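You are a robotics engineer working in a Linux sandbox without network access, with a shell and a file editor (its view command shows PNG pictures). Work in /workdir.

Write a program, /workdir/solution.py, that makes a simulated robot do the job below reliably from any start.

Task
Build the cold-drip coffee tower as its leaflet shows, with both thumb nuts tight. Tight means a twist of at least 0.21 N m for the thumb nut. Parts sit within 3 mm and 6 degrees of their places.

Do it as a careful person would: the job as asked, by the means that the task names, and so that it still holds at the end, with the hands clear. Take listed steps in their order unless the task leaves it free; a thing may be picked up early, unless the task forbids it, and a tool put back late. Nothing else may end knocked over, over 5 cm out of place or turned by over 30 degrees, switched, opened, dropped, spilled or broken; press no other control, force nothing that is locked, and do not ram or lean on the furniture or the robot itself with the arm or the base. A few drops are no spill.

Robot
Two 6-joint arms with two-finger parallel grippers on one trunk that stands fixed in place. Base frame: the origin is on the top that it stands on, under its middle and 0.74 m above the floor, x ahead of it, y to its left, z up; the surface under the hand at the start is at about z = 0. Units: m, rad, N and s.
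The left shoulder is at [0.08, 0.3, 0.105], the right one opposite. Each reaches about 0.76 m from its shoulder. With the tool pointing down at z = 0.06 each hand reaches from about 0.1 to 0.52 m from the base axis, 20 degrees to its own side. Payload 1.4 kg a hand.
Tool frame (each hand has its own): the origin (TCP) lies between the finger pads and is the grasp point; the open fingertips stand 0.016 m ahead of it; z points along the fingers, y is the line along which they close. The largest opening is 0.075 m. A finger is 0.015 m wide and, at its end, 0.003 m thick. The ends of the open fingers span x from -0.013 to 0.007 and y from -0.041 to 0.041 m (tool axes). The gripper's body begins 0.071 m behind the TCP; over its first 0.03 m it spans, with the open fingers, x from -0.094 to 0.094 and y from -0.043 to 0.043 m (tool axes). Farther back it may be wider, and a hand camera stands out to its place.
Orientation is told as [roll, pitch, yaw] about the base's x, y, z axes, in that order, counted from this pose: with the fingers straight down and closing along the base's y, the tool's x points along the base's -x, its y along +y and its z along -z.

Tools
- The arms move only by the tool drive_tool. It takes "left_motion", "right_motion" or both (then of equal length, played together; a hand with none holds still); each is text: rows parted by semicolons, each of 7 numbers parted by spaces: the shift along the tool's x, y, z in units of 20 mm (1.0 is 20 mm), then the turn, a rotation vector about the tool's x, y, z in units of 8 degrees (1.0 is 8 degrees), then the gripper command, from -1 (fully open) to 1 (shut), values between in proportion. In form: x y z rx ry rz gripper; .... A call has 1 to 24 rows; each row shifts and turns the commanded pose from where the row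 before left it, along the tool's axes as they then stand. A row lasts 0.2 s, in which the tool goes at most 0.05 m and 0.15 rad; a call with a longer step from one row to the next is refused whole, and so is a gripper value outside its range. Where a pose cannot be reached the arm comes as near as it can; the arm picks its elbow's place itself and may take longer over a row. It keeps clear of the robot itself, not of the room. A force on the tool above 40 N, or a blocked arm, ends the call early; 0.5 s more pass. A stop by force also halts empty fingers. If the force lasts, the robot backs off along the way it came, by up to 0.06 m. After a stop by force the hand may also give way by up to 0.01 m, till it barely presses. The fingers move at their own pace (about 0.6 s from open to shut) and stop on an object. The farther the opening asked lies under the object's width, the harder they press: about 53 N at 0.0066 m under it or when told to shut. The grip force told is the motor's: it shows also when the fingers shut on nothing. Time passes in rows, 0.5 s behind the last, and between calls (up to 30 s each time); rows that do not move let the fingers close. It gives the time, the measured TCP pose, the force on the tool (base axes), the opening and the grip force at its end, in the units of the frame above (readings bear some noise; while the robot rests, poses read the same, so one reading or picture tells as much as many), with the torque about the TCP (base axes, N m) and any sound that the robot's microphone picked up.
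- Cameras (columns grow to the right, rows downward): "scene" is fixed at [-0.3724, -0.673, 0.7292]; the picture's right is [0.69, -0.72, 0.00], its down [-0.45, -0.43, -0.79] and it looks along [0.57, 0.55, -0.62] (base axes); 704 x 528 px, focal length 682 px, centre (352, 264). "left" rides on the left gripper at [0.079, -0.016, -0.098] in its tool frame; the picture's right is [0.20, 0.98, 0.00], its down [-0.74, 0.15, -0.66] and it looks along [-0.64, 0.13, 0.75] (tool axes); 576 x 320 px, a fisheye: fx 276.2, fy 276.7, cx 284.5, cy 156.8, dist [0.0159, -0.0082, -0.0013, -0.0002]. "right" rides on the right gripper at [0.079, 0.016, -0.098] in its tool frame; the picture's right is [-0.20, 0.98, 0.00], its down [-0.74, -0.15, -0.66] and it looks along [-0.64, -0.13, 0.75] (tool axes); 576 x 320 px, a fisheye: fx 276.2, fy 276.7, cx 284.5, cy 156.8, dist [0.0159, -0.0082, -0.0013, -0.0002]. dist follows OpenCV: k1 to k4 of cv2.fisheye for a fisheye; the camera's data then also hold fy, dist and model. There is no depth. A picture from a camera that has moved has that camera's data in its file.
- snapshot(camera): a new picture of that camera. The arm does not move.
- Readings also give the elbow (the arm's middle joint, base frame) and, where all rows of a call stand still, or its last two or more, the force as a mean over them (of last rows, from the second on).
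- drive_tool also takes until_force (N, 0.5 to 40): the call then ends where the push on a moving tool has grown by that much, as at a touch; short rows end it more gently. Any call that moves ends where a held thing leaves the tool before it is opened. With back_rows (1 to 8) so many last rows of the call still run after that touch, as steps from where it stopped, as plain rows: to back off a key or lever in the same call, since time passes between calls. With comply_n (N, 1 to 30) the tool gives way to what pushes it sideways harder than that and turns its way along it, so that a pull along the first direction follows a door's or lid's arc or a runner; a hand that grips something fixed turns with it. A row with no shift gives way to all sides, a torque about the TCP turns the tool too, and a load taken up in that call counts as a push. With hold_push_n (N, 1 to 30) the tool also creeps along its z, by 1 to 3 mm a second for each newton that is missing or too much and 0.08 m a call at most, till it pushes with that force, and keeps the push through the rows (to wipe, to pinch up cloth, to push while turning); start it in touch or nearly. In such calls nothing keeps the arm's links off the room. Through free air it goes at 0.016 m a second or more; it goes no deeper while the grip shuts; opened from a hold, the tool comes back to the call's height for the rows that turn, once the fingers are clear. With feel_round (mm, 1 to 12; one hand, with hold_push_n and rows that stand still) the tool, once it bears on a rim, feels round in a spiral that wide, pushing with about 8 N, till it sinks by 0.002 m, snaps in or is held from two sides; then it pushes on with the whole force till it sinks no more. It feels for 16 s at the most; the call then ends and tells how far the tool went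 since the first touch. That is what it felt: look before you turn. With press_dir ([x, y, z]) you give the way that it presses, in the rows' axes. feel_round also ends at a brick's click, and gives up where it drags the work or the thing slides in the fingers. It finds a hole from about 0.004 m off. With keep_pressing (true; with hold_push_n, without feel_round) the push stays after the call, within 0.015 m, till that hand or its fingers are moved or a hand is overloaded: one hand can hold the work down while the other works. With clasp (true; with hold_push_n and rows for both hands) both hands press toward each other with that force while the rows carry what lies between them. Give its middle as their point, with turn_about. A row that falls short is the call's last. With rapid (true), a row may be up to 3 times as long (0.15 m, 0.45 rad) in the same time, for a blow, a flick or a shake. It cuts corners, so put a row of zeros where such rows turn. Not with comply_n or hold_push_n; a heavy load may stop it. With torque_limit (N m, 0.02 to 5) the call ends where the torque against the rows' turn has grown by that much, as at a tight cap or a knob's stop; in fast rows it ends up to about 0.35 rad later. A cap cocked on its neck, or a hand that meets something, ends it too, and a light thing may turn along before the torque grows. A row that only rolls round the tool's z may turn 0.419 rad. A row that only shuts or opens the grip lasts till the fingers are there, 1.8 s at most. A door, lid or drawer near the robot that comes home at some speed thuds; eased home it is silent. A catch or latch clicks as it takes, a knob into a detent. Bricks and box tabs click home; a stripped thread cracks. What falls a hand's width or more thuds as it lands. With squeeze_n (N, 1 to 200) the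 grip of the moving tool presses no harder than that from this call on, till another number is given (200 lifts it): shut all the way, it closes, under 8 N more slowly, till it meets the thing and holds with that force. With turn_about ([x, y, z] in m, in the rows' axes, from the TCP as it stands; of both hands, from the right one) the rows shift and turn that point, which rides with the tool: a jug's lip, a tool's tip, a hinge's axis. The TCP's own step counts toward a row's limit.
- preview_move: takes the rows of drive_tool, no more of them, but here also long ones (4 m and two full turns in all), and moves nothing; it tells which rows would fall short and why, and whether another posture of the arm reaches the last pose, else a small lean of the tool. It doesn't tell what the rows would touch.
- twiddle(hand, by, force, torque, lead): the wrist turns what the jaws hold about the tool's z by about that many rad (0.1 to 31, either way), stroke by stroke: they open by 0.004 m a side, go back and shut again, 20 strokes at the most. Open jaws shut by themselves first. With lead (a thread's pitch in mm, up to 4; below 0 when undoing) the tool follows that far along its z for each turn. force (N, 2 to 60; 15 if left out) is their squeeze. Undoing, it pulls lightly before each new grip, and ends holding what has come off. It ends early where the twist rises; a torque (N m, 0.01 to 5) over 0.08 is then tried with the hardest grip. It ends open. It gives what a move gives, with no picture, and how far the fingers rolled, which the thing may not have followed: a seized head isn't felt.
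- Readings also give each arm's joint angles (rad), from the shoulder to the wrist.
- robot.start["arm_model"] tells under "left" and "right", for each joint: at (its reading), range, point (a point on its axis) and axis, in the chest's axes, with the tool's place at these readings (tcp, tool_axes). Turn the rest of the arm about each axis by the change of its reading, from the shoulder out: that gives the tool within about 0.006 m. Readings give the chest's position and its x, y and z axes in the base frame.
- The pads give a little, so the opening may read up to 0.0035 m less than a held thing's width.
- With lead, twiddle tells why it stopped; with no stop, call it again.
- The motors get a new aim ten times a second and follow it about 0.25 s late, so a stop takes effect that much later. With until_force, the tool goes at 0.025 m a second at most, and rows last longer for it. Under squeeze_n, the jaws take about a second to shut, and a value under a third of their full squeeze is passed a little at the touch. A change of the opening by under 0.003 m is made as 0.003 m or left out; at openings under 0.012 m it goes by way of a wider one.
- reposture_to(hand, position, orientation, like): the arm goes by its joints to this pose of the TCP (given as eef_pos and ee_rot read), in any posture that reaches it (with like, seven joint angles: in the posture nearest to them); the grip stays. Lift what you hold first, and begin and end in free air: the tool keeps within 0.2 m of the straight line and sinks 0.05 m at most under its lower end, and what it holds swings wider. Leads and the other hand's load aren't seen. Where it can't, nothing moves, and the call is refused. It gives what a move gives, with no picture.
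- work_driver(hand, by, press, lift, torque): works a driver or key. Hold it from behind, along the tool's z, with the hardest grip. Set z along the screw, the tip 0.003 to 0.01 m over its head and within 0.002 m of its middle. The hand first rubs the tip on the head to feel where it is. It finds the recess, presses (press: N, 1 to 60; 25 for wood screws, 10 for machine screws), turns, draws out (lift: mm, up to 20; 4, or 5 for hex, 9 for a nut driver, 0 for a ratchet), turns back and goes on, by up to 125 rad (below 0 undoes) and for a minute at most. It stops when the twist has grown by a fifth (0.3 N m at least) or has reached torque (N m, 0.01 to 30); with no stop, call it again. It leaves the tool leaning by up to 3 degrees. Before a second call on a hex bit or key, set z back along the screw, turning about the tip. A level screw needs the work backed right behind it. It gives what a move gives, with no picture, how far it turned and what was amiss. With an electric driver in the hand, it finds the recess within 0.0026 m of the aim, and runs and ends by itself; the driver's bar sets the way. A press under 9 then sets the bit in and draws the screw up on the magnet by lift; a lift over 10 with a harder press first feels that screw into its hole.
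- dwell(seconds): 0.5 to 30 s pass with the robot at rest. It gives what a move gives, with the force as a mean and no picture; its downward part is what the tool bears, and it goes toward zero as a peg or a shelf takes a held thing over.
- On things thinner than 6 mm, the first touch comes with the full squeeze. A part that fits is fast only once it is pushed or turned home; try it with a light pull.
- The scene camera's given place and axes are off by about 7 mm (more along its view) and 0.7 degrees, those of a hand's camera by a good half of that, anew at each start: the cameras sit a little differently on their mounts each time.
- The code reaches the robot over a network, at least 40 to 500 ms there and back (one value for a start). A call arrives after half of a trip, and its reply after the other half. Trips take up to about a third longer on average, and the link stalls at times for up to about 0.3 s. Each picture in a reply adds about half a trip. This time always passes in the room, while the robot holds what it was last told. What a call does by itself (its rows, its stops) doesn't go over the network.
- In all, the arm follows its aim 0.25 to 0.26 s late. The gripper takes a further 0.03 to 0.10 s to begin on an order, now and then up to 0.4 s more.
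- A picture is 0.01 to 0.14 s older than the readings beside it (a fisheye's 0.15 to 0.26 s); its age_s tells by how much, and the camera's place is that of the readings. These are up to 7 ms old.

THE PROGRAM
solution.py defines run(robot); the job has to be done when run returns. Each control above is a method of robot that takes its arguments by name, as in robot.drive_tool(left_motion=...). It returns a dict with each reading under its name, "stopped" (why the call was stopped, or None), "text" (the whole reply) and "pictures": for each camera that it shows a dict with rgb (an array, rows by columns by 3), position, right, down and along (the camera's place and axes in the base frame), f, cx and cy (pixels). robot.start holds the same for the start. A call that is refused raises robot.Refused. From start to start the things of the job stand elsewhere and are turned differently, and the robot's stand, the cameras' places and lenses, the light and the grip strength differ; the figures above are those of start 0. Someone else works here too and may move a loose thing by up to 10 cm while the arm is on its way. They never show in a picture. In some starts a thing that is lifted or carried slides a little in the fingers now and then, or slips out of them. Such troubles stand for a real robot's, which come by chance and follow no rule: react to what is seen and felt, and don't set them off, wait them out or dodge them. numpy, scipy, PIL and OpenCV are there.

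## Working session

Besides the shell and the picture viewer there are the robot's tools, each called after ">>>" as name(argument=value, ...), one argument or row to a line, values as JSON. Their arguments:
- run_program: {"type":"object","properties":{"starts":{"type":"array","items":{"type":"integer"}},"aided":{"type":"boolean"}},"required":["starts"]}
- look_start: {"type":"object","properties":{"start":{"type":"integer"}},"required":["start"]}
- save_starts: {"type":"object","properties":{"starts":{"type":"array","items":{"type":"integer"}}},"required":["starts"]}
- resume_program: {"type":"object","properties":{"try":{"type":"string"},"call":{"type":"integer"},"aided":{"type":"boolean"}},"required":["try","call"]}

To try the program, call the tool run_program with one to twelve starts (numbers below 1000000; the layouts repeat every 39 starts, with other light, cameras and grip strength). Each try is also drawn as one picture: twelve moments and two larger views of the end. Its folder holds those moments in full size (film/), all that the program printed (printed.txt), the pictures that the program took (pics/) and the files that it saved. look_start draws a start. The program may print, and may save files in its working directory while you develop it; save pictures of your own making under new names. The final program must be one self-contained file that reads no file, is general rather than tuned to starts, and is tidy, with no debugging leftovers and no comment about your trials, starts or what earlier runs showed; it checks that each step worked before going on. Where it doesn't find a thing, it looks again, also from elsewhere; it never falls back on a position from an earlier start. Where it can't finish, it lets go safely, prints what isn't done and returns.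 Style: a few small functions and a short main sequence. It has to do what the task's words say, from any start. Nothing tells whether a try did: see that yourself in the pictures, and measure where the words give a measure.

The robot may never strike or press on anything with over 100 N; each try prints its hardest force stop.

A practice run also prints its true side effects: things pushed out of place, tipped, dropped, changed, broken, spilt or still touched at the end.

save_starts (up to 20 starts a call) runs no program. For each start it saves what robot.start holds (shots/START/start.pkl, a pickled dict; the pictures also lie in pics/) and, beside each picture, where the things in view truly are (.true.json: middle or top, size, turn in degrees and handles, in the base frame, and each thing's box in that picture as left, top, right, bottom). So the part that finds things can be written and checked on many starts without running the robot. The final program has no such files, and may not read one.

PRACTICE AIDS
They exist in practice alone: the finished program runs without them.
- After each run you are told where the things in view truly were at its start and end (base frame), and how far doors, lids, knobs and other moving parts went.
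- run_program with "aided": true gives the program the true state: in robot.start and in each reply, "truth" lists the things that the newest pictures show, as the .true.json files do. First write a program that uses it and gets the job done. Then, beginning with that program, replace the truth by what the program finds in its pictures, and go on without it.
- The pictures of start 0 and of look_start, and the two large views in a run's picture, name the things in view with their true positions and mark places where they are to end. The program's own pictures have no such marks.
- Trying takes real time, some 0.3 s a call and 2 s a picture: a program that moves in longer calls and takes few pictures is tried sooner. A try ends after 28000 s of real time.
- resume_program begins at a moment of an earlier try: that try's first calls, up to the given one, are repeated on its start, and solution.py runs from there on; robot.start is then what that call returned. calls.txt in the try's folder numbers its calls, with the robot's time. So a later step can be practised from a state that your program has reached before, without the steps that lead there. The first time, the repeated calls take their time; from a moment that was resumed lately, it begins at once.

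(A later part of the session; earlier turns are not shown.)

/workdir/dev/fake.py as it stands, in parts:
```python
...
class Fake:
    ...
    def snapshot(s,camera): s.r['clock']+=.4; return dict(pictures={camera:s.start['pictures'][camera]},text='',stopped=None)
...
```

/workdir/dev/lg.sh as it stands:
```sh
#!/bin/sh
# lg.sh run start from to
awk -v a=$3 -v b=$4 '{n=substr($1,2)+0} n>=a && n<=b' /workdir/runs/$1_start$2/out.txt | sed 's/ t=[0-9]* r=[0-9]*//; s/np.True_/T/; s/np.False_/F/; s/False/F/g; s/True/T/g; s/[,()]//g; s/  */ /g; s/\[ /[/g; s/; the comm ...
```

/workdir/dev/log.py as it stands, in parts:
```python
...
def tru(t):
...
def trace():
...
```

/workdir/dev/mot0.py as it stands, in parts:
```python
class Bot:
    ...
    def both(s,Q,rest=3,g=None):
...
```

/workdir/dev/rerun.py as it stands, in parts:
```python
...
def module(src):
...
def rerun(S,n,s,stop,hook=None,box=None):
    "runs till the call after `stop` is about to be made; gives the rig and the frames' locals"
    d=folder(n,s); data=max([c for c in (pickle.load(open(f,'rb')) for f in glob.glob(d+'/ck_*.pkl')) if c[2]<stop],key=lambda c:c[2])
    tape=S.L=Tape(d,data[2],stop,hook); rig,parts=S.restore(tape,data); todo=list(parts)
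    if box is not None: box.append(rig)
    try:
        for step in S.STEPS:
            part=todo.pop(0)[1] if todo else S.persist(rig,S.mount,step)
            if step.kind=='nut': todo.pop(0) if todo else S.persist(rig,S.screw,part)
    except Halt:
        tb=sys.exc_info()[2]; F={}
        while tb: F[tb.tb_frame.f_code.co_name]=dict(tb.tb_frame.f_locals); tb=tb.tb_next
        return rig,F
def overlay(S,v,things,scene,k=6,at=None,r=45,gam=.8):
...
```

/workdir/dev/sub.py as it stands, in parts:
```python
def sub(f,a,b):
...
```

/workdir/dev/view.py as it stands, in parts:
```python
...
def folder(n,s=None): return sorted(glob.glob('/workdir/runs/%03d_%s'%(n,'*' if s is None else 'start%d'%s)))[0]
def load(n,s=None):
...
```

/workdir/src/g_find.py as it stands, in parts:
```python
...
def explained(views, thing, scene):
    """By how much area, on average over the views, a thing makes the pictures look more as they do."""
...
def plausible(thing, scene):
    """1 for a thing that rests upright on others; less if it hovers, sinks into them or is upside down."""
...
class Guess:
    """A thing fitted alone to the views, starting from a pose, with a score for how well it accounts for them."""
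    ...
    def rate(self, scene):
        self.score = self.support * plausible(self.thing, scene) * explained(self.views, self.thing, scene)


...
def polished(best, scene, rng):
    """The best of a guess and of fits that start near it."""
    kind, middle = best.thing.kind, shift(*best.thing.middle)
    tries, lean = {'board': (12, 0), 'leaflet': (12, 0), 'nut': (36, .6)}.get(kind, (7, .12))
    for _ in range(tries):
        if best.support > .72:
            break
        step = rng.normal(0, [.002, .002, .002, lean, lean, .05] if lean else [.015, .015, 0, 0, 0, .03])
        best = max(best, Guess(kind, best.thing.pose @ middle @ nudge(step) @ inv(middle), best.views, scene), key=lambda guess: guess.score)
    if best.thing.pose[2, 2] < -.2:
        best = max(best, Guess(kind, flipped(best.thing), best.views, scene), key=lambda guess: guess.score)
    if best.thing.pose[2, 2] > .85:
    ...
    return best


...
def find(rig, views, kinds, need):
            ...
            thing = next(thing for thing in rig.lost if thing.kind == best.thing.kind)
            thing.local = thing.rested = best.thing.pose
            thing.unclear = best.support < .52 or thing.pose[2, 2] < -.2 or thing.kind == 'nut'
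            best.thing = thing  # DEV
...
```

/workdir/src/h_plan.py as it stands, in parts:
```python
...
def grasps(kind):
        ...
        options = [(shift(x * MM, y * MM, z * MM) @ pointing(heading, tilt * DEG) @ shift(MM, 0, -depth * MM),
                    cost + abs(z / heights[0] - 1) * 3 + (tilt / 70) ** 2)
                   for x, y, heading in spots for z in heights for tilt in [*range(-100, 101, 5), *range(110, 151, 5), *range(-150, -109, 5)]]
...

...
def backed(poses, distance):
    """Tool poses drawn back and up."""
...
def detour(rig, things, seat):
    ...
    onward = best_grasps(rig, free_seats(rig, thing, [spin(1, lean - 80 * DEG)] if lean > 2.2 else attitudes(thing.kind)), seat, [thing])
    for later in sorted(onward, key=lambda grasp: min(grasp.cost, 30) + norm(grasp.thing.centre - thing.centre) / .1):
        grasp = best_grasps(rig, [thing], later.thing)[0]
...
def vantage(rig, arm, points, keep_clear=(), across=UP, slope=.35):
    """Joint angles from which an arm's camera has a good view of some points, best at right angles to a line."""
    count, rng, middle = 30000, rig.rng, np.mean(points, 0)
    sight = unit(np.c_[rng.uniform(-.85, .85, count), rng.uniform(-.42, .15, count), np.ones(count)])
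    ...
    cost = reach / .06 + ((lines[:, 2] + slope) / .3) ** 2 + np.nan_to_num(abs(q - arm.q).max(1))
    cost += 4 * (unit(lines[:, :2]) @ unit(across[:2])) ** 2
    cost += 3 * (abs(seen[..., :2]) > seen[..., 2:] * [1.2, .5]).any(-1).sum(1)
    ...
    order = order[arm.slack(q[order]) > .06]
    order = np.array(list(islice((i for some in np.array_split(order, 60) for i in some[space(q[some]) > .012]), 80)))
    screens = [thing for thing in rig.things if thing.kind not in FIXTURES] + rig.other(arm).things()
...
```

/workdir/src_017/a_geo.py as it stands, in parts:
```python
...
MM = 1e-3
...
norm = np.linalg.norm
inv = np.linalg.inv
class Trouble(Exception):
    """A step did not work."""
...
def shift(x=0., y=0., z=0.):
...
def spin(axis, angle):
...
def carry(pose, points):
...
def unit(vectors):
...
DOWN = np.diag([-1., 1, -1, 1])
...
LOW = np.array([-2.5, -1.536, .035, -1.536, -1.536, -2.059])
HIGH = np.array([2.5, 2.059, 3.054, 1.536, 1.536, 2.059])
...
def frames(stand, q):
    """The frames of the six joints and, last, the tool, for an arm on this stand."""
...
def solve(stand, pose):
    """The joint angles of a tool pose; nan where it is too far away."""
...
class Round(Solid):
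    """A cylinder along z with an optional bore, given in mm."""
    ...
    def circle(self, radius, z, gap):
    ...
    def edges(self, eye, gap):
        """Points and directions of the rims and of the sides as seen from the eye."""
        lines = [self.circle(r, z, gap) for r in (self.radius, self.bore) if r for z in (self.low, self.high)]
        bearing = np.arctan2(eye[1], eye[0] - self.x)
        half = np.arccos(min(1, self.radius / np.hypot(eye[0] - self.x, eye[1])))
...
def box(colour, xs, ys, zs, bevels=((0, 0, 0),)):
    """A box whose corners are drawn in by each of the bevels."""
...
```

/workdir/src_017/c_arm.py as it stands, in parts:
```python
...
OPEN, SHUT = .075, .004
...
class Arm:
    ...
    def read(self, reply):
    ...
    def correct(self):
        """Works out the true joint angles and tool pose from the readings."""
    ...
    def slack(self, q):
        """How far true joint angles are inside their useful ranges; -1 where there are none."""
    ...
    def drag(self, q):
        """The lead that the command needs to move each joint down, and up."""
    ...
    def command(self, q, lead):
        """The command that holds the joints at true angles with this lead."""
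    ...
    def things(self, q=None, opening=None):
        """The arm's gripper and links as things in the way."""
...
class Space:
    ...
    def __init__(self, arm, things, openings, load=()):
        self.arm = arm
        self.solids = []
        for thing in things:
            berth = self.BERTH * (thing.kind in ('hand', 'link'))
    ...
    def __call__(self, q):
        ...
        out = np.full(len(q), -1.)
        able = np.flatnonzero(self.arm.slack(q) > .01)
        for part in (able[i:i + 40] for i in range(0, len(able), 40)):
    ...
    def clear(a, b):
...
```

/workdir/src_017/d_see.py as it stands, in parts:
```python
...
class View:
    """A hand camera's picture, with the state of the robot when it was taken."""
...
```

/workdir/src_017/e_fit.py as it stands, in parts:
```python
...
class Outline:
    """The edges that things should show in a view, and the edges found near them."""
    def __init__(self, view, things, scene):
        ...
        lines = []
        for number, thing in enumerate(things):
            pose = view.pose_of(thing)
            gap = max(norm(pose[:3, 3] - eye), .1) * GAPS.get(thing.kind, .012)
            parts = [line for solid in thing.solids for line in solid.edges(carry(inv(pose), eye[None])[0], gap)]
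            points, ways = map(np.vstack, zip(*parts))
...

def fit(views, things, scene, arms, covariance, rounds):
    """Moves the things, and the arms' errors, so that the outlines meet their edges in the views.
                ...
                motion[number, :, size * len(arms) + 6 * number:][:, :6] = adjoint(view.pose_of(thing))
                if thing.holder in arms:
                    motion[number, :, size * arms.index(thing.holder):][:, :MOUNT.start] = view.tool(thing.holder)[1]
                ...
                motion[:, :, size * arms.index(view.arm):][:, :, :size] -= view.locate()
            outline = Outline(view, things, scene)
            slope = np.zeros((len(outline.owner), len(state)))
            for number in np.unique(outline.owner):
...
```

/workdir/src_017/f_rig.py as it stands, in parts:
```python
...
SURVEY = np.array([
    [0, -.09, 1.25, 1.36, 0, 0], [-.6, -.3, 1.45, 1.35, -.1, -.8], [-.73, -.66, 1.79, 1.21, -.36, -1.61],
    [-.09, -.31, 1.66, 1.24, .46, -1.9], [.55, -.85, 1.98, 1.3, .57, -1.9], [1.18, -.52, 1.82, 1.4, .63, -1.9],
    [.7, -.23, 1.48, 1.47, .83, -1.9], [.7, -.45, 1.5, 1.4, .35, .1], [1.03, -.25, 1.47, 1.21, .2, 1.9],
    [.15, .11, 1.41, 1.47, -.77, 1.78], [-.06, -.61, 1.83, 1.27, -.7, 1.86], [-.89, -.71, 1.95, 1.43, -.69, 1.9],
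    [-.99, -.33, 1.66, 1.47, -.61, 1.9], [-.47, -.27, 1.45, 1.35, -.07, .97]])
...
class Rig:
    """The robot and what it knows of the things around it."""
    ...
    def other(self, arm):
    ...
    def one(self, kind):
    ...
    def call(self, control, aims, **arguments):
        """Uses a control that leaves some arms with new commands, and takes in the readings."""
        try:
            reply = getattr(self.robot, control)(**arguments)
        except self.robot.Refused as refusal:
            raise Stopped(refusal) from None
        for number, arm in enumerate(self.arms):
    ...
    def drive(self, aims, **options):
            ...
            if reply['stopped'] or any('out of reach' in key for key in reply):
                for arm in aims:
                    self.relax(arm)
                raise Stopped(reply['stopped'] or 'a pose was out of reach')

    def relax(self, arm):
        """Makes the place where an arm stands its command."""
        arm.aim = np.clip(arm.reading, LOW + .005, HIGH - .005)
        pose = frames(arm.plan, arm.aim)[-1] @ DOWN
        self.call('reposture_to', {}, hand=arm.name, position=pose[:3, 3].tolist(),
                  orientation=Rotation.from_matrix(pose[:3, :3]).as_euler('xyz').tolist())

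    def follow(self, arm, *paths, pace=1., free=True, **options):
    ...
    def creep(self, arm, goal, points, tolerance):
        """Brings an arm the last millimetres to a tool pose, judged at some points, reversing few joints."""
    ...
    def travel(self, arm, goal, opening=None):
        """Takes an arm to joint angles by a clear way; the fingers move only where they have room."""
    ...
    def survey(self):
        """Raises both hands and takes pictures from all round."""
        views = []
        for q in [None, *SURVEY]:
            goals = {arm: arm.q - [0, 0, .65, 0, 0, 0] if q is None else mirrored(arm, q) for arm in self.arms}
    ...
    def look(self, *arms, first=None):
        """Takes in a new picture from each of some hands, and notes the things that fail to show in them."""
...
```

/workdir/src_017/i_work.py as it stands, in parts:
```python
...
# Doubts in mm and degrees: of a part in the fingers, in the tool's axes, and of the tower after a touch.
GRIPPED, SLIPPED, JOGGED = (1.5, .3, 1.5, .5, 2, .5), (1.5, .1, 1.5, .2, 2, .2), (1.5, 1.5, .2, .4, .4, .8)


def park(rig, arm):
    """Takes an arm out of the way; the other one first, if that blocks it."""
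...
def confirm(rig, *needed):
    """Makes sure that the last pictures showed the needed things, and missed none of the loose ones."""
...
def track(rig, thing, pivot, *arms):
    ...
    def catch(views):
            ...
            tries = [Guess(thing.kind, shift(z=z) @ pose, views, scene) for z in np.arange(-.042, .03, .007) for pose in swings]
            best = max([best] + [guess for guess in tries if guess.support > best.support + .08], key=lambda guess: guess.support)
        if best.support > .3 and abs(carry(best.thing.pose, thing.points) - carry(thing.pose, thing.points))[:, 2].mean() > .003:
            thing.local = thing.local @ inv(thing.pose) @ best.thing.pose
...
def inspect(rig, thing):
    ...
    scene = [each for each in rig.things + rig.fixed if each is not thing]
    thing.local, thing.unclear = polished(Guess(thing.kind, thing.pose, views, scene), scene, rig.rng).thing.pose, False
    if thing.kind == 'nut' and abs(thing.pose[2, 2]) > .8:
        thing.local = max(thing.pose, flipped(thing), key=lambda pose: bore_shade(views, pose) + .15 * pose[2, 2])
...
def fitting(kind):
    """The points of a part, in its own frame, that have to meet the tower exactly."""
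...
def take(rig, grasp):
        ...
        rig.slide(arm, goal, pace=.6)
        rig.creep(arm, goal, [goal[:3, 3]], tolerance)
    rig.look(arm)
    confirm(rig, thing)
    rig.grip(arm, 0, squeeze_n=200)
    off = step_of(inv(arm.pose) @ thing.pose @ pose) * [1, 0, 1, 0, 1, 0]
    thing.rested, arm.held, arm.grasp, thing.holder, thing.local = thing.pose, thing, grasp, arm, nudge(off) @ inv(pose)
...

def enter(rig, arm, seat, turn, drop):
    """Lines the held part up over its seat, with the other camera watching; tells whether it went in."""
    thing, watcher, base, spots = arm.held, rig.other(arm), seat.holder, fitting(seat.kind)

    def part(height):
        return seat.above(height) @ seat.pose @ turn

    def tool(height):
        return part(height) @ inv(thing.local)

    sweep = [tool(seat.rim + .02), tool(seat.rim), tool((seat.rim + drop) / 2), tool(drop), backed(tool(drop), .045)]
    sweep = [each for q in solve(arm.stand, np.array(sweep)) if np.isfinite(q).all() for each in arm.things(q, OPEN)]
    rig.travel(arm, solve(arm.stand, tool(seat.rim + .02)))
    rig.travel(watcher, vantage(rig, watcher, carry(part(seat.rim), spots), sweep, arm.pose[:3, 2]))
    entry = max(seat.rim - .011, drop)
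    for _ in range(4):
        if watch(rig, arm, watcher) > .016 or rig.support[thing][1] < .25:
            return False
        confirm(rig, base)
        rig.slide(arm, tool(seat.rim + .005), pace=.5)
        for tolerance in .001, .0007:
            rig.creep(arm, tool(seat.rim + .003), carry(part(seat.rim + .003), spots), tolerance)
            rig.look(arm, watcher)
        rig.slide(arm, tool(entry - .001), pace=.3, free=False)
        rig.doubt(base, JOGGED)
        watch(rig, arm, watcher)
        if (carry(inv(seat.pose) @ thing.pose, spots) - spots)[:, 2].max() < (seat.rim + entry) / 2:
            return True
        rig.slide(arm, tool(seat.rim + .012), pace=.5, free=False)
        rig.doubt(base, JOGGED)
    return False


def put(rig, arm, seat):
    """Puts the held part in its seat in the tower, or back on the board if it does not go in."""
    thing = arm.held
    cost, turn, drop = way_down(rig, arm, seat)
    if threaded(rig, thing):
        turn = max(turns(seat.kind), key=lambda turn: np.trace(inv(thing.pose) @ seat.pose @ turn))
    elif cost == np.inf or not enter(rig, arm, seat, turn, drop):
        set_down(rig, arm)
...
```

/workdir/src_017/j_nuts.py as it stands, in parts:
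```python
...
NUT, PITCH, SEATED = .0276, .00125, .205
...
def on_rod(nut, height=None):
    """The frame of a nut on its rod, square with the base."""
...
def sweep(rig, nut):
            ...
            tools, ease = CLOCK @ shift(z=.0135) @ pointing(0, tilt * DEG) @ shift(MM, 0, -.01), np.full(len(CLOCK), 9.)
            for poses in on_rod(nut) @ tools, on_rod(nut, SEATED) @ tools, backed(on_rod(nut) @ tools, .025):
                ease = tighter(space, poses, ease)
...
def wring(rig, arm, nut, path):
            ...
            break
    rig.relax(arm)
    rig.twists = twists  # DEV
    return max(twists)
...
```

```bash
cd /workdir; export OMP_NUM_THREADS=1 OPENBLAS_NUM_THREADS=1; dev/lg.sh 017 4 312 340 170; cat > /tmp/o.py <<'E'
import sys; sys.path.insert(0,'/workdir/dev')
from rerun import *
S=module('src')
rig,t,pivot,views,truth=pickle.load(open('cases/t_4_0329.pkl','rb'))
scene=[e for e in rig.things+rig.fixed if e is not t]
a=S.Guess(t.kind,t.pose,views,scene).thing; b=S.Guess(t.kind,S.shift(z=-.01)@t.pose,views,scene).thing
ims=[overlay(S,v,[x],scene,k=3,at=a.centre,r=80) for v in views for x in (a,b)]
cv2.imwrite('/tmp/m.png',np.hstack(ims)[...,::-1])
E
python /tmp/o.py
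```

```text
[316] look rl strainer 175/0.59 err[-1.8 0.3 0.2] tilt 1.5/1 | at [-0.5 -0.3 170.1] lean [0.3 1.5] | base 274/0.68 err[-2.5 -0.2 -0.2] tilt 0.0/0 yaw -23.1/-23.0
[317] slide miss [-0.1 -0.1 0.5] F [5.9 -0.9 3.2]
[319] creep 2 miss [[0.2 0.3 0.8]]
[321] look rl strainer 182/0.60 err[-2.7 0.4 0.7] tilt 0.2/1 | at [-0.4 0.5 156.6] lean [-0. -0.3] | base 295/0.68 err[-2.4 -0.2 -0.2] tilt 0.0/0 yaw -23.0/-23.0
[321] creep 0 miss [[0.0 0.4 0.6]]
[323] look rl strainer 181/0.57 err[-1.6 0.3 0.6] tilt 0.3/1 | at [-0.4 0.4 156.5] lean [0. -0.3] | base 295/0.69 err[-2.4 -0.1 -0.2] tilt 0.0/0 yaw -23.0/-23.0
[324] slide miss [-0.3 -0.4 0.8] F [3.8 -1.6 1.8]
[326] look rl strainer 105/0.47 err[-1.9 -0.3 0.9] tilt 0.6/1 | at [-0.5 -0.1 141.7] lean [0.1 -0.6] | base 320/0.69 err[-2.4 -0.1 -0. ] tilt 0.0/0 yaw -23.0/-23.0
[326] ENTERED T
[327] slide miss [0. -0.7 -2.9] F [-1.3 -0.2 0.1]
[329] look rl strainer 154/0.61 err[-2.6 0.1 -9.9] tilt 1.6/0 | at [-0. -1.5 118.9] lean [0.3 1.6] | base 326/0.69 err[-2.3 -0.2 -0.1] tilt 0.1/0 yaw -23.0/-23.0
[333] creep 4 miss [[-0.3 0.5 0.3]]
[333] RELEASE off [0.1 -0.6 12.4 0.8 0.1 -0.6]
[334] grip r 63.4 -> 63.8 0.0
[335] slide miss [-0.8 1.2 0.3] F [-5.8 2.6 -4.3]
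[337] look lr strainer 70/0.72 err[-1.5 0.2 -0.4] tilt 1.2/0 | at [-1.2 0.6 119.5] lean [-0.4 -1.1] | base 313/0.68 err[-2.3 -0.5 -0.2] tilt 0.1/0 yaw -23.0/-23.0
[337] DONE mount strainer setbacks 0 err[-1.5 0.2 -0.4] tilt 1.2/0 [-1.2 0.6 119.5]
[337] CHECKPOINT 6 cpu 183 MB 383
[337] TAKE tube right cost 2.2 at [-4.0034 2.3114 74.9535] t 40
[340] grip r 38.0 -> 37.7 0.0
```

View /tmp/m.png

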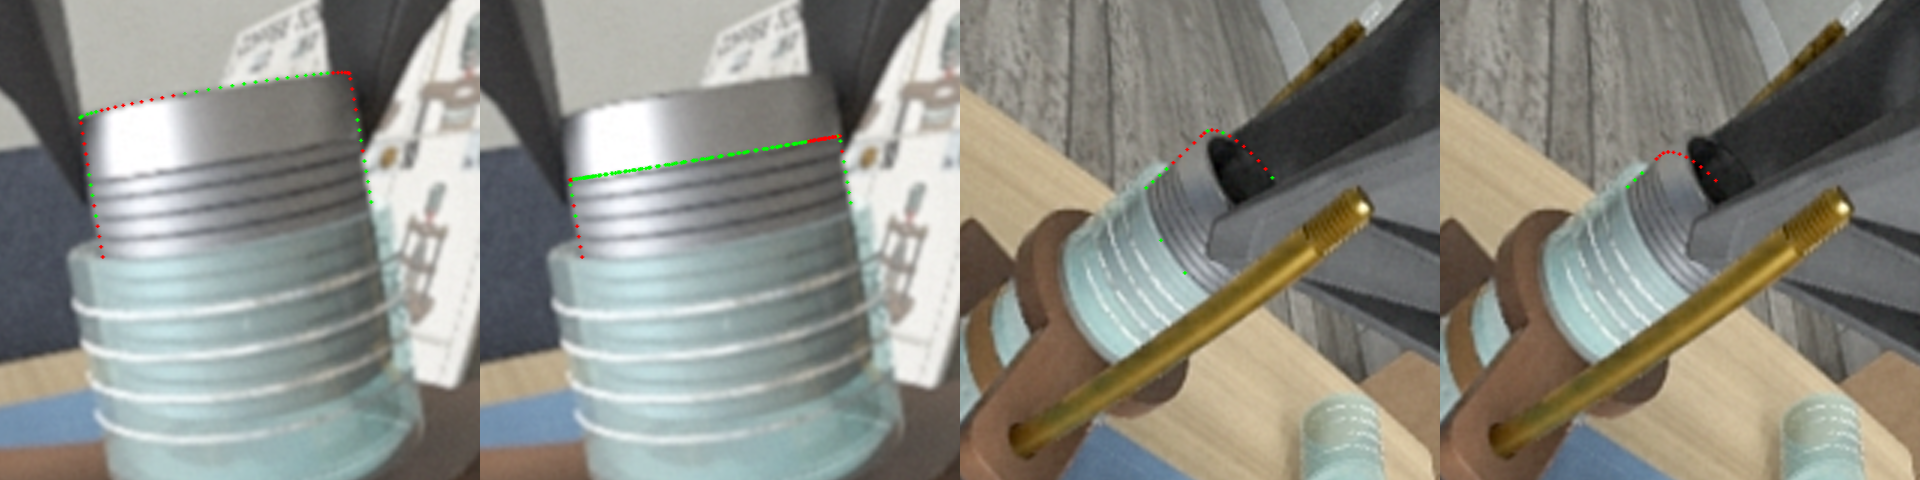

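```bash
cd /workdir; cat > /tmp/e2.py <<'E'
import sys; sys.path.insert(0,'/workdir/dev')
from sub import sub
# 1 relax
sub('src/f_rig.py',"""                for arm in aims:
                    self.relax(arm)
""","""                self.relax()
""")
sub('src/f_rig.py','''    def relax(self, arm):
        """Makes the place where an arm stands its command."""
        arm.aim = np.clip(arm.reading, LOW + .005, HIGH - .005)
        pose = frames(arm.plan, arm.aim)[-1] @ DOWN
        self.call('reposture_to', {}, hand=arm.name, position=pose[:3, 3].tolist(),
                  orientation=Rotation.from_matrix(pose[:3, :3]).as_euler('xyz').tolist())
''','''    def relax(self):
        """Makes the places where the arms stand their commands; a stop of one arm resets those of both."""
        aims = {arm: np.clip(arm.reading, LOW + .005, HIGH - .005) for arm in self.arms}
        for arm in self.arms:
            pose = frames(arm.plan, aims[arm])[-1] @ DOWN
            self.call('reposture_to', aims, hand=arm.name, position=pose[:3, 3].tolist(),
                      orientation=Rotation.from_matrix(pose[:3, :3]).as_euler('xyz').tolist())
''')
sub('src/f_rig.py',"""        try:
            reply = getattr(self.robot, control)(**arguments)
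""","""        try:
            reply = getattr(self.robot, control)(**arguments)
""")
sub('src/f_rig.py',"""        views = []
        for q in [None, *SURVEY]:""","""        self.relax()
        views = []
        for q in [None, *SURVEY]:""")
sub('src/j_nuts.py',"    rig.relax(arm)\n","    rig.relax()\n")
# 2 depth-blind, grazing rims
sub('src/e_fit.py',"""            outline = Outline(view, things, scene)
""","""            if view.arm.held in things:
                motion[things.index(view.arm.held)] = flatten(view, view.arm.held) @ motion[things.index(view.arm.held)]
            outline = Outline(view, things, scene)
""")
sub('src/e_fit.py','''def fit(views,''','''def flatten(view, thing):
    """Takes out of a thing's motion its shift along the line of sight, which a camera riding with it cannot judge."""
    sight = unit(thing.centre - view.pose[:3, 3])
    return np.eye(6) - np.outer(np.r_[sight, 0, 0, 0], np.r_[sight, np.cross(thing.centre, sight)])


def fit(views,''')
sub('src/a_geo.py','''        """Points and directions of the rims and of the sides as seen from the eye."""
        lines = [self.circle(r, z, gap) for r in (self.radius, self.bore) if r for z in (self.low, self.high)]
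''','''        """Points and directions of the rims and sides that the eye sees; a brass top mirrors the room at a low angle."""
        mirrors = self.colour == 'brass' and self.radius > 5 * MM and 0 < unit(eye - [self.x, 0, self.high])[2] < .35
        lines = [self.circle(r, z, gap) for r in (self.radius, self.bore) if r for z in (self.low, self.high)[:2 - mirrors]]
''')
# 4 track
sub('src/i_work.py',"""            best = max([best] + [guess for guess in tries if guess.support > best.support + .08], key=lambda guess: guess.support)
""","""            tries = [guess for guess in tries if guess.support > best.support + .08 and guess.area > .8 * best.area]
            best = max([best] + tries, key=lambda guess: guess.support)
""")
sub('src/g_find.py',"""        self.score = self.support * plausible(self.thing, scene) * explained(self.views, self.thing, scene)
""","""        self.area = explained(self.views, self.thing, scene)
        self.score = self.support * self.area * plausible(self.thing, scene)
""")
# 8 slack floor
sub('src/c_arm.py',"self.arm.slack(q) > .01)","self.arm.slack(q) > self.floor)")
sub('src/c_arm.py',"""        self.arm = arm
        self.solids = []
""","""        self.arm, self.solids, self.floor = arm, [], min(.01, arm.slack(arm.q) - .02)
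""")
# 9 sweep
sub('src/j_nuts.py',"on_rod(nut, SEATED) @ tools","on_rod(nut, SEATED + .002) @ tools")
# 10 detour
sub('src/h_plan.py',"min(grasp.cost, 30) + norm","2 * min(grasp.cost, 30) + norm")
# vantage
sub('src/h_plan.py',"count, rng, middle = 30000,","count, rng, middle = 20000,")
sub('src/h_plan.py',"cost += 4 * (unit(lines","cost += 7 * (unit(lines")
sub('src/h_plan.py',"> .012]), 80)))","> .012]), 50)))")
E
python /tmp/e2.py; grep -n "TAKE" runs/017_start*/out.txt | sed 's/.*TAKE //; s/ cost.* t / /' | awk '{print $1,$3}' | sort | uniq -c | awk '{a[$2]=a[$2] " " $3 "x" $1} END {for (k in a) print k, a[k]}'; grep -h -A12 "TAKE" runs/017_start*/out.txt | grep "slide miss" | sed 's/.*miss \[//; s/\].*//' | awk '{d=sqrt($1*$1+$2*$2+$3*$3); if (d>3.5) print d}' | tr '\n' ' '
```

```text
shelf  0x3 20x1 30x3 35x7 40x6 45x2 5x1 50x1
strainer  25x1 30x5 35x2 55x1
nut  0x2 35x3 40x12 45x3 50x3 55x1 65x1 70x2 75x1 80x1 95x1
flask  110x1 40x2 60x2 90x1 95x1
lid  45x2 50x3
tube  40x3 45x11 50x4 55x4 60x4 65x17
grounds  10x1 25x7 30x2 50x1
carafe  15x1 20x1 25x2 30x1 35x2 40x3 5x2
6.64003 3.50286 5.01298 9.90454 7.13723 3.92938 5.17784 9.32363 8.00625 4.83529 4.71063 8.55278 5.21632 3.58608 4.80833 4.23084 4.16773 4.90102 3.77624 3.95221 4.03609 3.55668 5.19326 9.43716 4.13401 7.51332 6.42884 4.24853 3.93573 4.24971 4.36005 6.49153 6.18142 3.5805 4.24853 7.34643 4.69148 4.999 5.24786 4.44185 4.998 6.74833 4.33013 4.98397 4.60217 4.98899 5.67891 3.74166 3.98999 3.65513 5.69649 4.43058 3.78153 3.82884 4.66262 7.32803 6.18142 6.83301 4.39773 5.22398 4.7392 5.92453 3.8092 6.26259 4.33935 4.12432 5.05371 3.86005 5.75674 9.44193 10.1257 5.17494 
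```

```bash
cd /workdir; grep -h -B3 "grip [lr] 0.0" runs/017_start*/out.txt | grep "creep" | grep -v STROKE | sed 's/.*miss \[\[//; s/\].*//; s/,//g' | awk '{d=sqrt($1*$1+$2*$2+$3*$3); n++; if (d>2) printf "%.1f ", d} END {print n}'; grep -n "creep.*miss" runs/017_start*/out.txt | sed 's/,//g; s/\[\[/ /; s/\]/ /g' | awk '{for(i=1;i<=NF;i++) if($i=="miss"){d=sqrt($(i+1)^2+$(i+2)^2+$(i+3)^2); if(d>3.5) print $1,d}}'
```

```text
7.9 3.6 3.8 2.0 2.3 3.6 3.6 2.2 2.8 2.9 2.5 2.2 2.1 2.4 7.6 2.3 2.3 2.1 2.1 2.3 2.2 460
runs/017_start1/out.txt:355:[504 4.67868
runs/017_start1/out.txt:386:[550 7.87464
runs/017_start1/out.txt:533:[900 3.55668
runs/017_start1/out.txt:565:[929 3.58608
runs/017_start1/out.txt:583:[944 4.80833
runs/017_start16/out.txt:453:[588 3.73363
runs/017_start2/out.txt:71:[140 3.78021
runs/017_start2/out.txt:412:[549 3.63456
runs/017_start20/out.txt:87:[158 13.2023
runs/017_start20/out.txt:89:[164 12.8055
runs/017_start20/out.txt:96:[176 11.2645
runs/017_start20/out.txt:403:[699 3.6
runs/017_start3/out.txt:695:[883 7.55381
runs/017_start4/out.txt:256:[411 3.55246
runs/017_start4/out.txt:634:[914 3.74833
runs/017_start4/out.txt:636:[920 4.44635
runs/017_start4/out.txt:850:[1124 4.62709
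runs/017_start6/out.txt:60:[127 4.32088
```

```bash
cd /workdir; dev/lg.sh 017 3 868 892 160; echo; dev/lg.sh 017 1 535 556 160
```

```text
[868] creep 1 miss [[-0.5 0.4 0.7]]
[869] grip r 0.0 -> 26.6 60.1
[877] grip r 41.6 -> 41.8 0.0
[877] STROKE 40 firm z 205.47 w 0.0248 59.8 F [5.2 3.0 3.4] M 0.58 before: nut [0.299 0.115 0.223] -128.0 base [0.3 0.19 0.12] -91.0 0 TW [30 37 21 38 46 61]
[878] slide miss [-2.5 -1.7 -1.9] F [-7.3 -4.4 -6.1]
[879] look r nut 182/0.51 err[-3.8 2. 0.2] tilt 1.0/0 | at [75.7 0.6 205.7] lean [-1. -0.3] | base 0/0.00 err[-3. 2.9 0.2] tilt 0.2/0 yaw -91.6/-91.0
[883] creep 4 miss [[-0.0 -0.9 -7.5]]
[884] grip r 0.0 -> 26.2 60.5
[887] grip r 41.6 -> 42.0 0.3
[887] STROKE 3 firm z 205.68 w 0.026 60.3 F [8.9 4.1 3.9] M 0.58 before: nut [0.299 0.115 0.223] -131.0 base [0.3 0.19 0.12] -91.0 0 TW [67]
[888] slide miss [-1.8 0.1 0.4] F [-5.9 -3.0 -5.0]
[888] DONE screw nut setbacks 0 err[-3.8 2. 0.2] tilt 1.0/0 [75.7 0.6 205.7]
[888] CHECKPOINT 13 cpu 239 MB 339
[888] TAKE flask left cost 1.1 at [-0.262 0.7198 47.3572] t 40
[891] grip r 4.0 -> 4.2 0.0
[892] grip l 75.0 -> 75.0 0.1

[535] slide miss [1. -0.6 1.3] F [1.4 -0.2 -4.2]
[537] look lr nut 76/0.57 err[5.8 -0.9 -4.5] tilt 16.7/0
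[537] PRINT Setback at the nut: the nut did not go in. 
[537] RECOVER 1
[537] TAKE nut right cost 5.5 at [5.5758 0.9832 21.3032] t 40
[540] look r nut 89/0.70 err[-5.5 -4.1 2.8] tilt 1.1/0
[542] look r nut 110/0.75 err[-5.5 -3.8 2.4] tilt 2.0/0
[543] slide miss [1.9 -0.8 1.5] F [-0.4 2.7 3.0]
[544] creep 1 miss [[-0.2 -0.9 -0.1]]
[545] look r nut 133/0.77 err[-5.6 -3.6 1.8] tilt 5.8/0
[546] slide miss [-1.1 -3.5 9.2] F [-4.5 -9.4 20.2]
[550] creep 4 miss [[-2.5 -2.6 7.0]]
[551] look r nut 155/0.71 err[-6.1 -3.8 0.2] tilt 7.1/0
[552] grip r 0.0 -> 0.0 44.7
[552] LOSE nut 0 np.int64155 np.float640.7115388857970096 err[-0.3 -28. 0.1] tilt 5.8/0
[552] PRINT Setback at the nut: the nut is not between the fingers. 
[552] RECOVER 2
[553] grip r 16.0 -> 15.8 0.1
[555] grip r 4.0 -> 4.0 0.2
```

```bash
cd /workdir; export OMP_NUM_THREADS=1 OPENBLAS_NUM_THREADS=1; cat > /tmp/o.py <<'E'
import sys; sys.path.insert(0,'/workdir/dev')
from rerun import *
S=module('src_017'); box=[]
def hook(i,name,k,r):
    if i>=874 and name!='snapshot':
        a=box[0].arms[1]; print(i,name,'before: aim-reading',((a.aim-a.reading)*1e3).round(1),'q',a.q.round(3),'way',a.way,'F',r['right_force'],[l for l in r['text'].split('\n') if 'stop' in l or 'short' in l])
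rig,F=rerun(S,17,3,884,hook,box)
a=rig.arms[1]; print(a.drag(a.q)*1e3, a.slack(a.q))
E
python /tmp/o.py
```

```text
874 drive_tool before: aim-reading [  8.4 -23.9  16.6   0.4  25.6  28. ] q [ 0.908  0.19   1.443  0.619 -0.516 -0.39 ] way [ 1.  1. -1.  1.  1.  1.] F [5.7, 4.9, 3.3] []
875 drive_tool before: aim-reading [ 11.4 -27.2  22.7  -6.4  32.8  36.6] q [ 0.941  0.152  1.497  0.561 -0.395 -0.285] way [ 1.  1. -1.  1.  1.  1.] F [5.2, 3.0, 3.4] []
876 reposture_to before: aim-reading [0. 0. 0. 0. 0. 0.] q [ 0.979  0.125  1.535  0.52  -0.262 -0.185] way [ 1.  1. -1.  1.  1.  1.] F [0.8, -0.5, -0.6] []
877 drive_tool before: aim-reading [-0.1 -0.5 -1.   1.5 -1.6 -2.1] q [ 0.982  0.124  1.537  0.518 -0.259 -0.181] way [ 1.  1. -1.  1.  1.  1.] F [-0.3, -0.5, 0.6] []
878 drive_tool before: aim-reading [ 1.9 -0.3 -1.9  2.   0.1 -1. ] q [ 0.979  0.124  1.538  0.517 -0.261 -0.182] way [-1.  1. -1.  1. -1. -1.] F [-7.3, -4.4, -6.1] []
880 drive_tool before: aim-reading [ -6.8  25.5 -28.2  18.7 -22.8 -13.9] q [ 0.825  0.492  0.955  1.178 -0.859 -0.913] way [-1.  1. -1.  1. -1.  1.] F [-6.2, -4.7, -5.2] []
881 drive_tool before: aim-reading [ -6.5  20.3 -16.5   6.4 -21.9  15.2] q [ 0.823  0.505  0.94   1.191 -0.86  -0.911] way [-1.  1. -1.  1. -1.  1.] F [-5.0, -2.0, -4.5] []
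882 drive_tool before: aim-reading [ -5.9  21.7 -26.4   7.  -19.   12.9] q [ 0.822  0.506  0.937  1.19  -0.864 -0.908] way [-1.  1. -1.  1. -1.  1.] F [-4.7, -2.2, -2.9] []
883 drive_tool before: aim-reading [ -3.9   9.8  -2.8  -3.1 -18.3  16.5] q [ 0.819  0.52   0.902  1.201 -0.865 -0.912] way [-1.  1.  1.  1. -1. -1.] F [1.1, 2.5, 3.2] []
884 drive_tool before: aim-reading [ -3.9  11.2  -2.3   7.3 -21.3 -13.7] q [ 0.819  0.518  0.935  1.198 -0.869 -0.914] way [-1.  1.  1.  1. -1. -1.] F [-5.2, -2.3, 0.0] []
[[ -4.8865 -37.0221 -11.88   -21.3847 -21.1698 -14.0995]
 [  7.3547  13.4201  19.3198  12.0637  14.1117  14.3118]] 0.3771191645276104
```

```bash
cd /workdir; export OMP_NUM_THREADS=1 OPENBLAS_NUM_THREADS=1; cat > dev/shadow.py <<'E'
# shadow estimators beside an exact replay: error of the held part against the base just before each descent
import sys; sys.path.insert(0,'/workdir/dev')
from rerun import *
S=module('src_017'); S.say=lambda *a:0
src=open('src_017/e_fit.py').read(); src=src[src.index('def fit('):]
FL='''
def flatten(view, thing):
    sight = unit(thing.centre - view.pose[:3, 3])
    return np.eye(6) - np.outer(np.r_[sight, 0, 0, 0], np.r_[sight, np.cross(thing.centre, sight)])
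'''
exec(FL,S.__dict__)
for name,cond in (('fit_own','thing.holder is view.arm'),('fit_all','thing.holder in arms')):
    exec(src.replace('def fit(','def %s('%name).replace("            outline = Outline(view, things, scene)\n","            for number, thing in enumerate(things):\n                if %s: motion[number] = flatten(view, thing) @ motion[number]\n            outline = Outline(view, things, scene)\n"%cond),S.__dict__)
old_edges=S.Round.edges; MIR=[False]
def edges(self,eye,gap):
    L=old_edges(self,eye,gap)
    if MIR[0] and self.colour=='brass' and self.radius>.005 and 0<S.unit(eye-[self.x,0,self.high])[2]<.35: L=L[:-1:2]+L[-1:]
    return L
S.Round.edges=edges
VAR=[('fit',True),('fit_own',True),('fit_all',True)]; SH=[]; MAIN=[None]; PIC={}
call,doubt,absorb,snap,watch,release,slide,lose=S.Rig.call,S.Rig.doubt,S.Rig.absorb,S.Rig.snap,S.watch,S.release,S.Rig.slide,S.Rig.lose
class Echo:
    class Refused(Exception): pass
    def __init__(s,r): s.r=r
    def __getattr__(s,n): return lambda **k:s.r
def call2(rig,control,aims,**k):
    r=call(rig,control,aims,**k)
    for sh in SH: sh.robot=Echo(r); call(sh,control,{sh.arms[rig.arms.index(a)]:v for a,v in aims.items()}); 
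    for sh in SH:
        for a,b in zip(rig.arms,sh.arms): b.aim=a.aim; b.correct()
    return r
def doubt2(rig,thing,*a,**k):
    doubt(rig,thing,*a,**k)
    for sh in SH: doubt(sh,sh.things[rig.things.index(thing)],*a,**k)
def snap2(rig,arm):
    p=rig.robot.snapshot(camera=arm.name)['pictures'][arm.name]; v=S.View(arm,p,rig.arms); v.pic=p; return v
def absorb2(rig,views,rounds=4):
    for sh,(f,m) in zip(SH,VAR):
        vs=[S.View(sh.arms[rig.arms.index(v.arm)],v.pic,sh.arms) for v in views]
        for a,b in zip(vs,views): a.image=b.image
        MIR[0]=m; sh.covariance,_=getattr(S,f)(vs,sh.things,sh.things+sh.fixed,sh.arms,sh.covariance,rounds); MIR[0]=False
    absorb(rig,views,rounds)
def watch2(rig,arm,*o):
    if sys._getframe(1).f_code.co_name=='take':
        t=rig.robot; rig.robot=None; rig.guesses=[]; blob=pickle.dumps(rig); rig.robot=t; SH[:]=[pickle.loads(blob) for _ in VAR]
    return watch(rig,arm,*o)
def release2(*a): SH.clear(); return release(*a)
def lose2(*a): SH.clear(); return lose(*a)
def slide2(rig,arm,goal,**k):
    if k.get('pace')==.3 and SH:
        t=arm.held; b=rig.one('base'); u,ub=S.tru(t),S.tru(b); out=[]
        if u and ub:
            for r in [rig]+SH:
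                tt,bb=r.things[rig.things.index(t)],r.one('base'); out.append(((tt.centre-u['centre'])-(bb.centre-ub['centre']))*1e3)
            w=rig.other(arm); d=S.norm((w.pose@w.camera)[:3,3]-t.centre)
            print(s,rig.robot.i,t.kind,'%.2f'%d,*np.round(out,1).ravel(),flush=True)
    return slide(rig,arm,goal,**k)
S.Rig.call,S.Rig.doubt,S.Rig.absorb,S.Rig.snap,S.watch,S.release,S.Rig.slide,S.Rig.lose=call2,doubt2,absorb2,snap2,watch2,release2,slide2,lose2
def noscrew(rig,nut): raise Halt
S.screw=noscrew
for s in map(int,sys.argv[1:]):
    cks=sorted(c[2] for c in (pickle.load(open(f,'rb')) for f in glob.glob(folder(17,s)+'/ck_*.pkl')))
    for a,b in zip(cks,cks[1:]+[10**5]):
        SH.clear()
        try: rerun(S,17,s,b)
        except Exception as e: print('#',s,a,'err',repr(e)[:100],flush=True)
E
(timeout 1700 python dev/shadow.py 1 2 3 4 6 > /tmp/a.txt 2>&1 &) ; (timeout 1700 python dev/shadow.py 22 24 16 20 34 > /tmp/b.txt 2>&1 &) ; sleep 100; cat /tmp/a.txt /tmp/b.txt
```

```text
1 74 carafe 0.80 0.9 -0.5 0.7 0.9 -0.5 0.7 0.8 -0.8 1.2 0.8 -0.8 1.2
1 111 tube 0.35 0.3 0.2 -0.9 0.3 0.2 -0.9 0.3 1.0 -0.0 0.3 1.0 -0.0
1 143 tube 0.24 0.1 -0.3 0.4 0.1 -0.3 0.4 0.0 -0.3 0.4 -0.1 -0.2 0.4
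1 184 shelf 0.27 0.4 -0.5 0.1 0.4 -0.5 0.1 0.4 -0.1 0.2 0.3 -0.3 0.1
1 245 grounds 0.28 1.1 -0.3 0.3 1.1 -0.3 0.3 0.9 -0.2 0.5 0.8 -0.2 0.5
1 288 strainer 0.31 0.1 -0.1 0.8 0.1 -0.1 0.8 0.6 -0.3 0.5 0.6 -0.3 0.5
1 328 tube 0.35 0.8 1.3 0.1 0.8 1.3 0.1 0.8 1.7 -0.2 0.8 1.7 -0.2
1 374 tube 0.30 -0.4 -1.1 0.5 -0.4 -1.1 0.5 -0.5 -1.1 0.5 -0.5 -1.1 0.5
1 413 shelf 0.31 0.0 0.7 0.2 0.0 0.7 0.2 -0.7 0.4 0.7 -0.7 0.4 0.7
22 70 carafe 0.27 -1.0 -0.6 -0.7 -1.0 -0.6 -0.7 -0.9 -0.6 -0.4 -0.9 -0.6 -0.4
22 104 tube 0.42 2.2 0.4 -2.6 2.2 0.4 -2.5 2.1 0.7 -2.5 2.1 0.7 -2.5
22 147 tube 0.27 -0.2 0.1 -0.4 -0.2 0.1 -0.4 0.1 0.8 -0.5 0.1 0.5 -0.4
22 160 tube 0.27 0.2 -0.1 -0.8 0.2 -0.1 -0.8 0.3 0.3 -1.0 0.4 0.0 -1.0
22 176 tube 0.27 0.5 -0.4 0.0 0.5 -0.4 0.0 0.5 -0.3 -0.0 0.5 -0.9 0.1
22 190 tube 0.27 -0.6 -1.1 0.0 -0.6 -1.1 0.0 -0.7 -1.3 -0.0 -0.6 -1.7 -0.0
Setback at the tube: the tube did not go in.
22 225 tube 0.26 1.1 2.1 -1.3 1.1 2.1 -1.3 1.2 2.7 -1.4 1.3 2.7 -1.4
22 244 tube 0.27 1.0 1.7 -1.0 1.0 1.7 -1.0 1.1 2.3 -1.4 1.0 2.1 -1.4
22 257 tube 0.26 0.7 1.9 -0.7 0.7 1.9 -0.7 0.9 2.3 -1.0 0.8 2.3 -0.9
22 276 tube 0.26 1.0 0.9 -0.1 1.0 0.9 -0.1 1.3 0.9 -0.4 1.3 0.9 -0.4
Setback at the tube: the tube did not go in.
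22 312 tube 0.26 -0.3 -0.5 -0.4 -0.3 -0.5 -0.4 -0.3 -0.6 -0.3 -0.2 -0.6 -0.2
22 349 shelf 0.28 0.9 -0.6 -1.0 0.9 -0.6 -1.0 0.2 -0.3 -0.8 0.2 -0.3 -0.9
22 385 grounds 0.66 0.5 -0.7 -1.5 0.5 -0.7 -1.5 0.1 0.3 -0.8 0.1 0.3 -0.8
```

```bash
cd /workdir; pgrep -af shadow; wc -l /tmp/a.txt /tmp/b.txt; diff -rq src src_017; ls runs/017_start1 | head -5; ls runs/017_start1 | wc -l
```

```text
4609 timeout 1700 python dev/shadow.py 1 2 3 4 6
4611 timeout 1700 python dev/shadow.py 22 24 16 20 34
  54 /tmp/a.txt
  54 /tmp/b.txt
 108 total
Files src/a_geo.py and src_017/a_geo.py differ
Files src/c_arm.py and src_017/c_arm.py differ
Files src/e_fit.py and src_017/e_fit.py differ
Files src/f_rig.py and src_017/f_rig.py differ
Files src/g_find.py and src_017/g_find.py differ
Files src/h_plan.py and src_017/h_plan.py differ
Files src/i_work.py and src_017/i_work.py differ
Files src/j_nuts.py and src_017/j_nuts.py differ
calls.txt
ck_0.pkl
ck_1.pkl
ck_2.pkl
ck_3.pkl
424
```

```bash
cd /workdir; cat > /tmp/e3.py <<'E'
import sys; sys.path.insert(0,'/workdir/dev')
from sub import sub
# 5 take
sub('src/i_work.py',"""        rig.creep(arm, goal, [goal[:3, 3]], tolerance)
    rig.look(arm)
""","""        rig.creep(arm, goal, [goal[:3, 3]], tolerance)
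    if norm((arm.pose - goal)[:3, 3]) > .005:
        raise Trouble('the hand does not get to the %s' % thing.kind)
    rig.look(arm)
""")
sub('src/h_plan.py',"cost + abs(z / heights[0] - 1) * 3 + (tilt / 70) ** 2)","cost + abs(z / heights[0] - 1) * 3 + (tilt / 70) ** 2 + np.clip(-tilt / 15, 0, 3))")
# 6 flips, inspect
sub('src/g_find.py',"    if best.thing.pose[2, 2] < -.2:\n        best = max(best, Guess(kind, flipped","    if best.thing.pose[2, 2] < (.8 if kind == 'nut' else -.2):\n        best = max(best, Guess(kind, flipped")
sub('src/i_work.py',"""    thing.local, thing.unclear = polished(Guess(thing.kind, thing.pose, views, scene), scene, rig.rng).thing.pose, False
""","""    best = polished(Guess(thing.kind, thing.pose, views, scene), scene, rig.rng)
    if best.support < .3:
        rig.lose(thing)
        raise Trouble('the %s is not where it was' % thing.kind)
    thing.local, thing.unclear = best.thing.pose, False
""")
# 7 base variant
sub('src/g_find.py',"""            thing.local = thing.rested = best.thing.pose
""","""            either = best.thing.pose @ spin(2, np.array([0, np.pi]))
            thing.local = thing.rested = max(either, key=lambda pose: np.trace(inv(thing.pose) @ pose))
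""")
# 3 enter
s=open('src/i_work.py').read(); a=s.index('def enter('); b=s.index('def put(')
new='''def enter(rig, arm, seat, turn, drop):
    """Lines the held part up over its seat, with the other camera watching; tells whether it went in."""
    thing, watcher, base, spots = arm.held, rig.other(arm), seat.holder, fitting(seat.kind)
    entry, aside = max(seat.rim - .011, drop), shift()

    def part(height):
        return aside @ seat.above(height) @ seat.pose @ turn

    def tool(height):
        return part(height) @ inv(thing.local)

    def miss():
        off = carry(inv(part(entry)) @ thing.pose, spots) - spots
        return norm(off[:, :2], axis=1).max(), off[:, 2].max()

    sweep = [tool(seat.rim + .02), tool(seat.rim), tool((seat.rim + drop) / 2), tool(drop), backed(tool(drop), .045)]
    sweep = [each for q in solve(arm.stand, np.array(sweep)) if np.isfinite(q).all() for each in arm.things(q, OPEN)]
    rig.travel(arm, solve(arm.stand, tool(seat.rim + .02)))
    sight = thing.centre - (arm.pose @ arm.camera)[:3, 3]
    facing = spin(2, np.arctan2(sight[1], sight[0]))[:2, :2]
    for offset in TRIES:
        aside = shift(*facing @ offset * MM)
        rig.travel(watcher, vantage(rig, watcher, carry(part(seat.rim), spots), sweep, sight))
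        sight = thing.centre - (watcher.pose @ watcher.camera)[:3, 3]
        if watch(rig, arm, watcher) > .016 or rig.support[thing][1] < .25:
            return False
        confirm(rig, base)
        rig.slide(arm, tool(seat.rim + .005), pace=.5)
        for tolerance in .001, .0007:
            rig.creep(arm, tool(seat.rim + .003), carry(part(seat.rim + .003), spots), tolerance)
            rig.look(arm, watcher)
        rig.creep(arm, tool(seat.rim + .003), carry(part(seat.rim + .003), spots), .0018)
        rig.slide(arm, tool(entry - (.005 if seat.kind == 'nut' else .001)), pace=.3, free=False)
        rig.doubt(base, JOGGED)
        watch(rig, arm, watcher)
        beside, above = miss()
        if beside < .003 and above < max(.3 * (seat.rim - entry), .0015):
            thing.local = inv(arm.pose) @ inv(aside) @ thing.pose
            return True
        rig.slide(arm, seat.above(seat.rim + .012 - entry - above) @ arm.pose, pace=.5, free=False)
        rig.doubt(base, JOGGED)
    return False


'''
open('src/i_work.py','w').write(s[:a]+new+s[b:])
sub('src/i_work.py',"""(1.5, 1.5, .2, .4, .4, .8)
""","""(1.5, 1.5, .2, .4, .4, .8)
# Where a part is offered to its seat, one try after the other: in mm along the holding camera's view, and across it.
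TRIES = [(0, 0), (0, 0), (2, 0), (-2, 0), (0, 2), (0, -2), (4, 0), (-4, 0)]
""")
E
python /tmp/e3.py; sleep 420; cat /tmp/a.txt /tmp/b.txt | grep -c .; pgrep -af shadow | wc -l
```

```text
179
0
```

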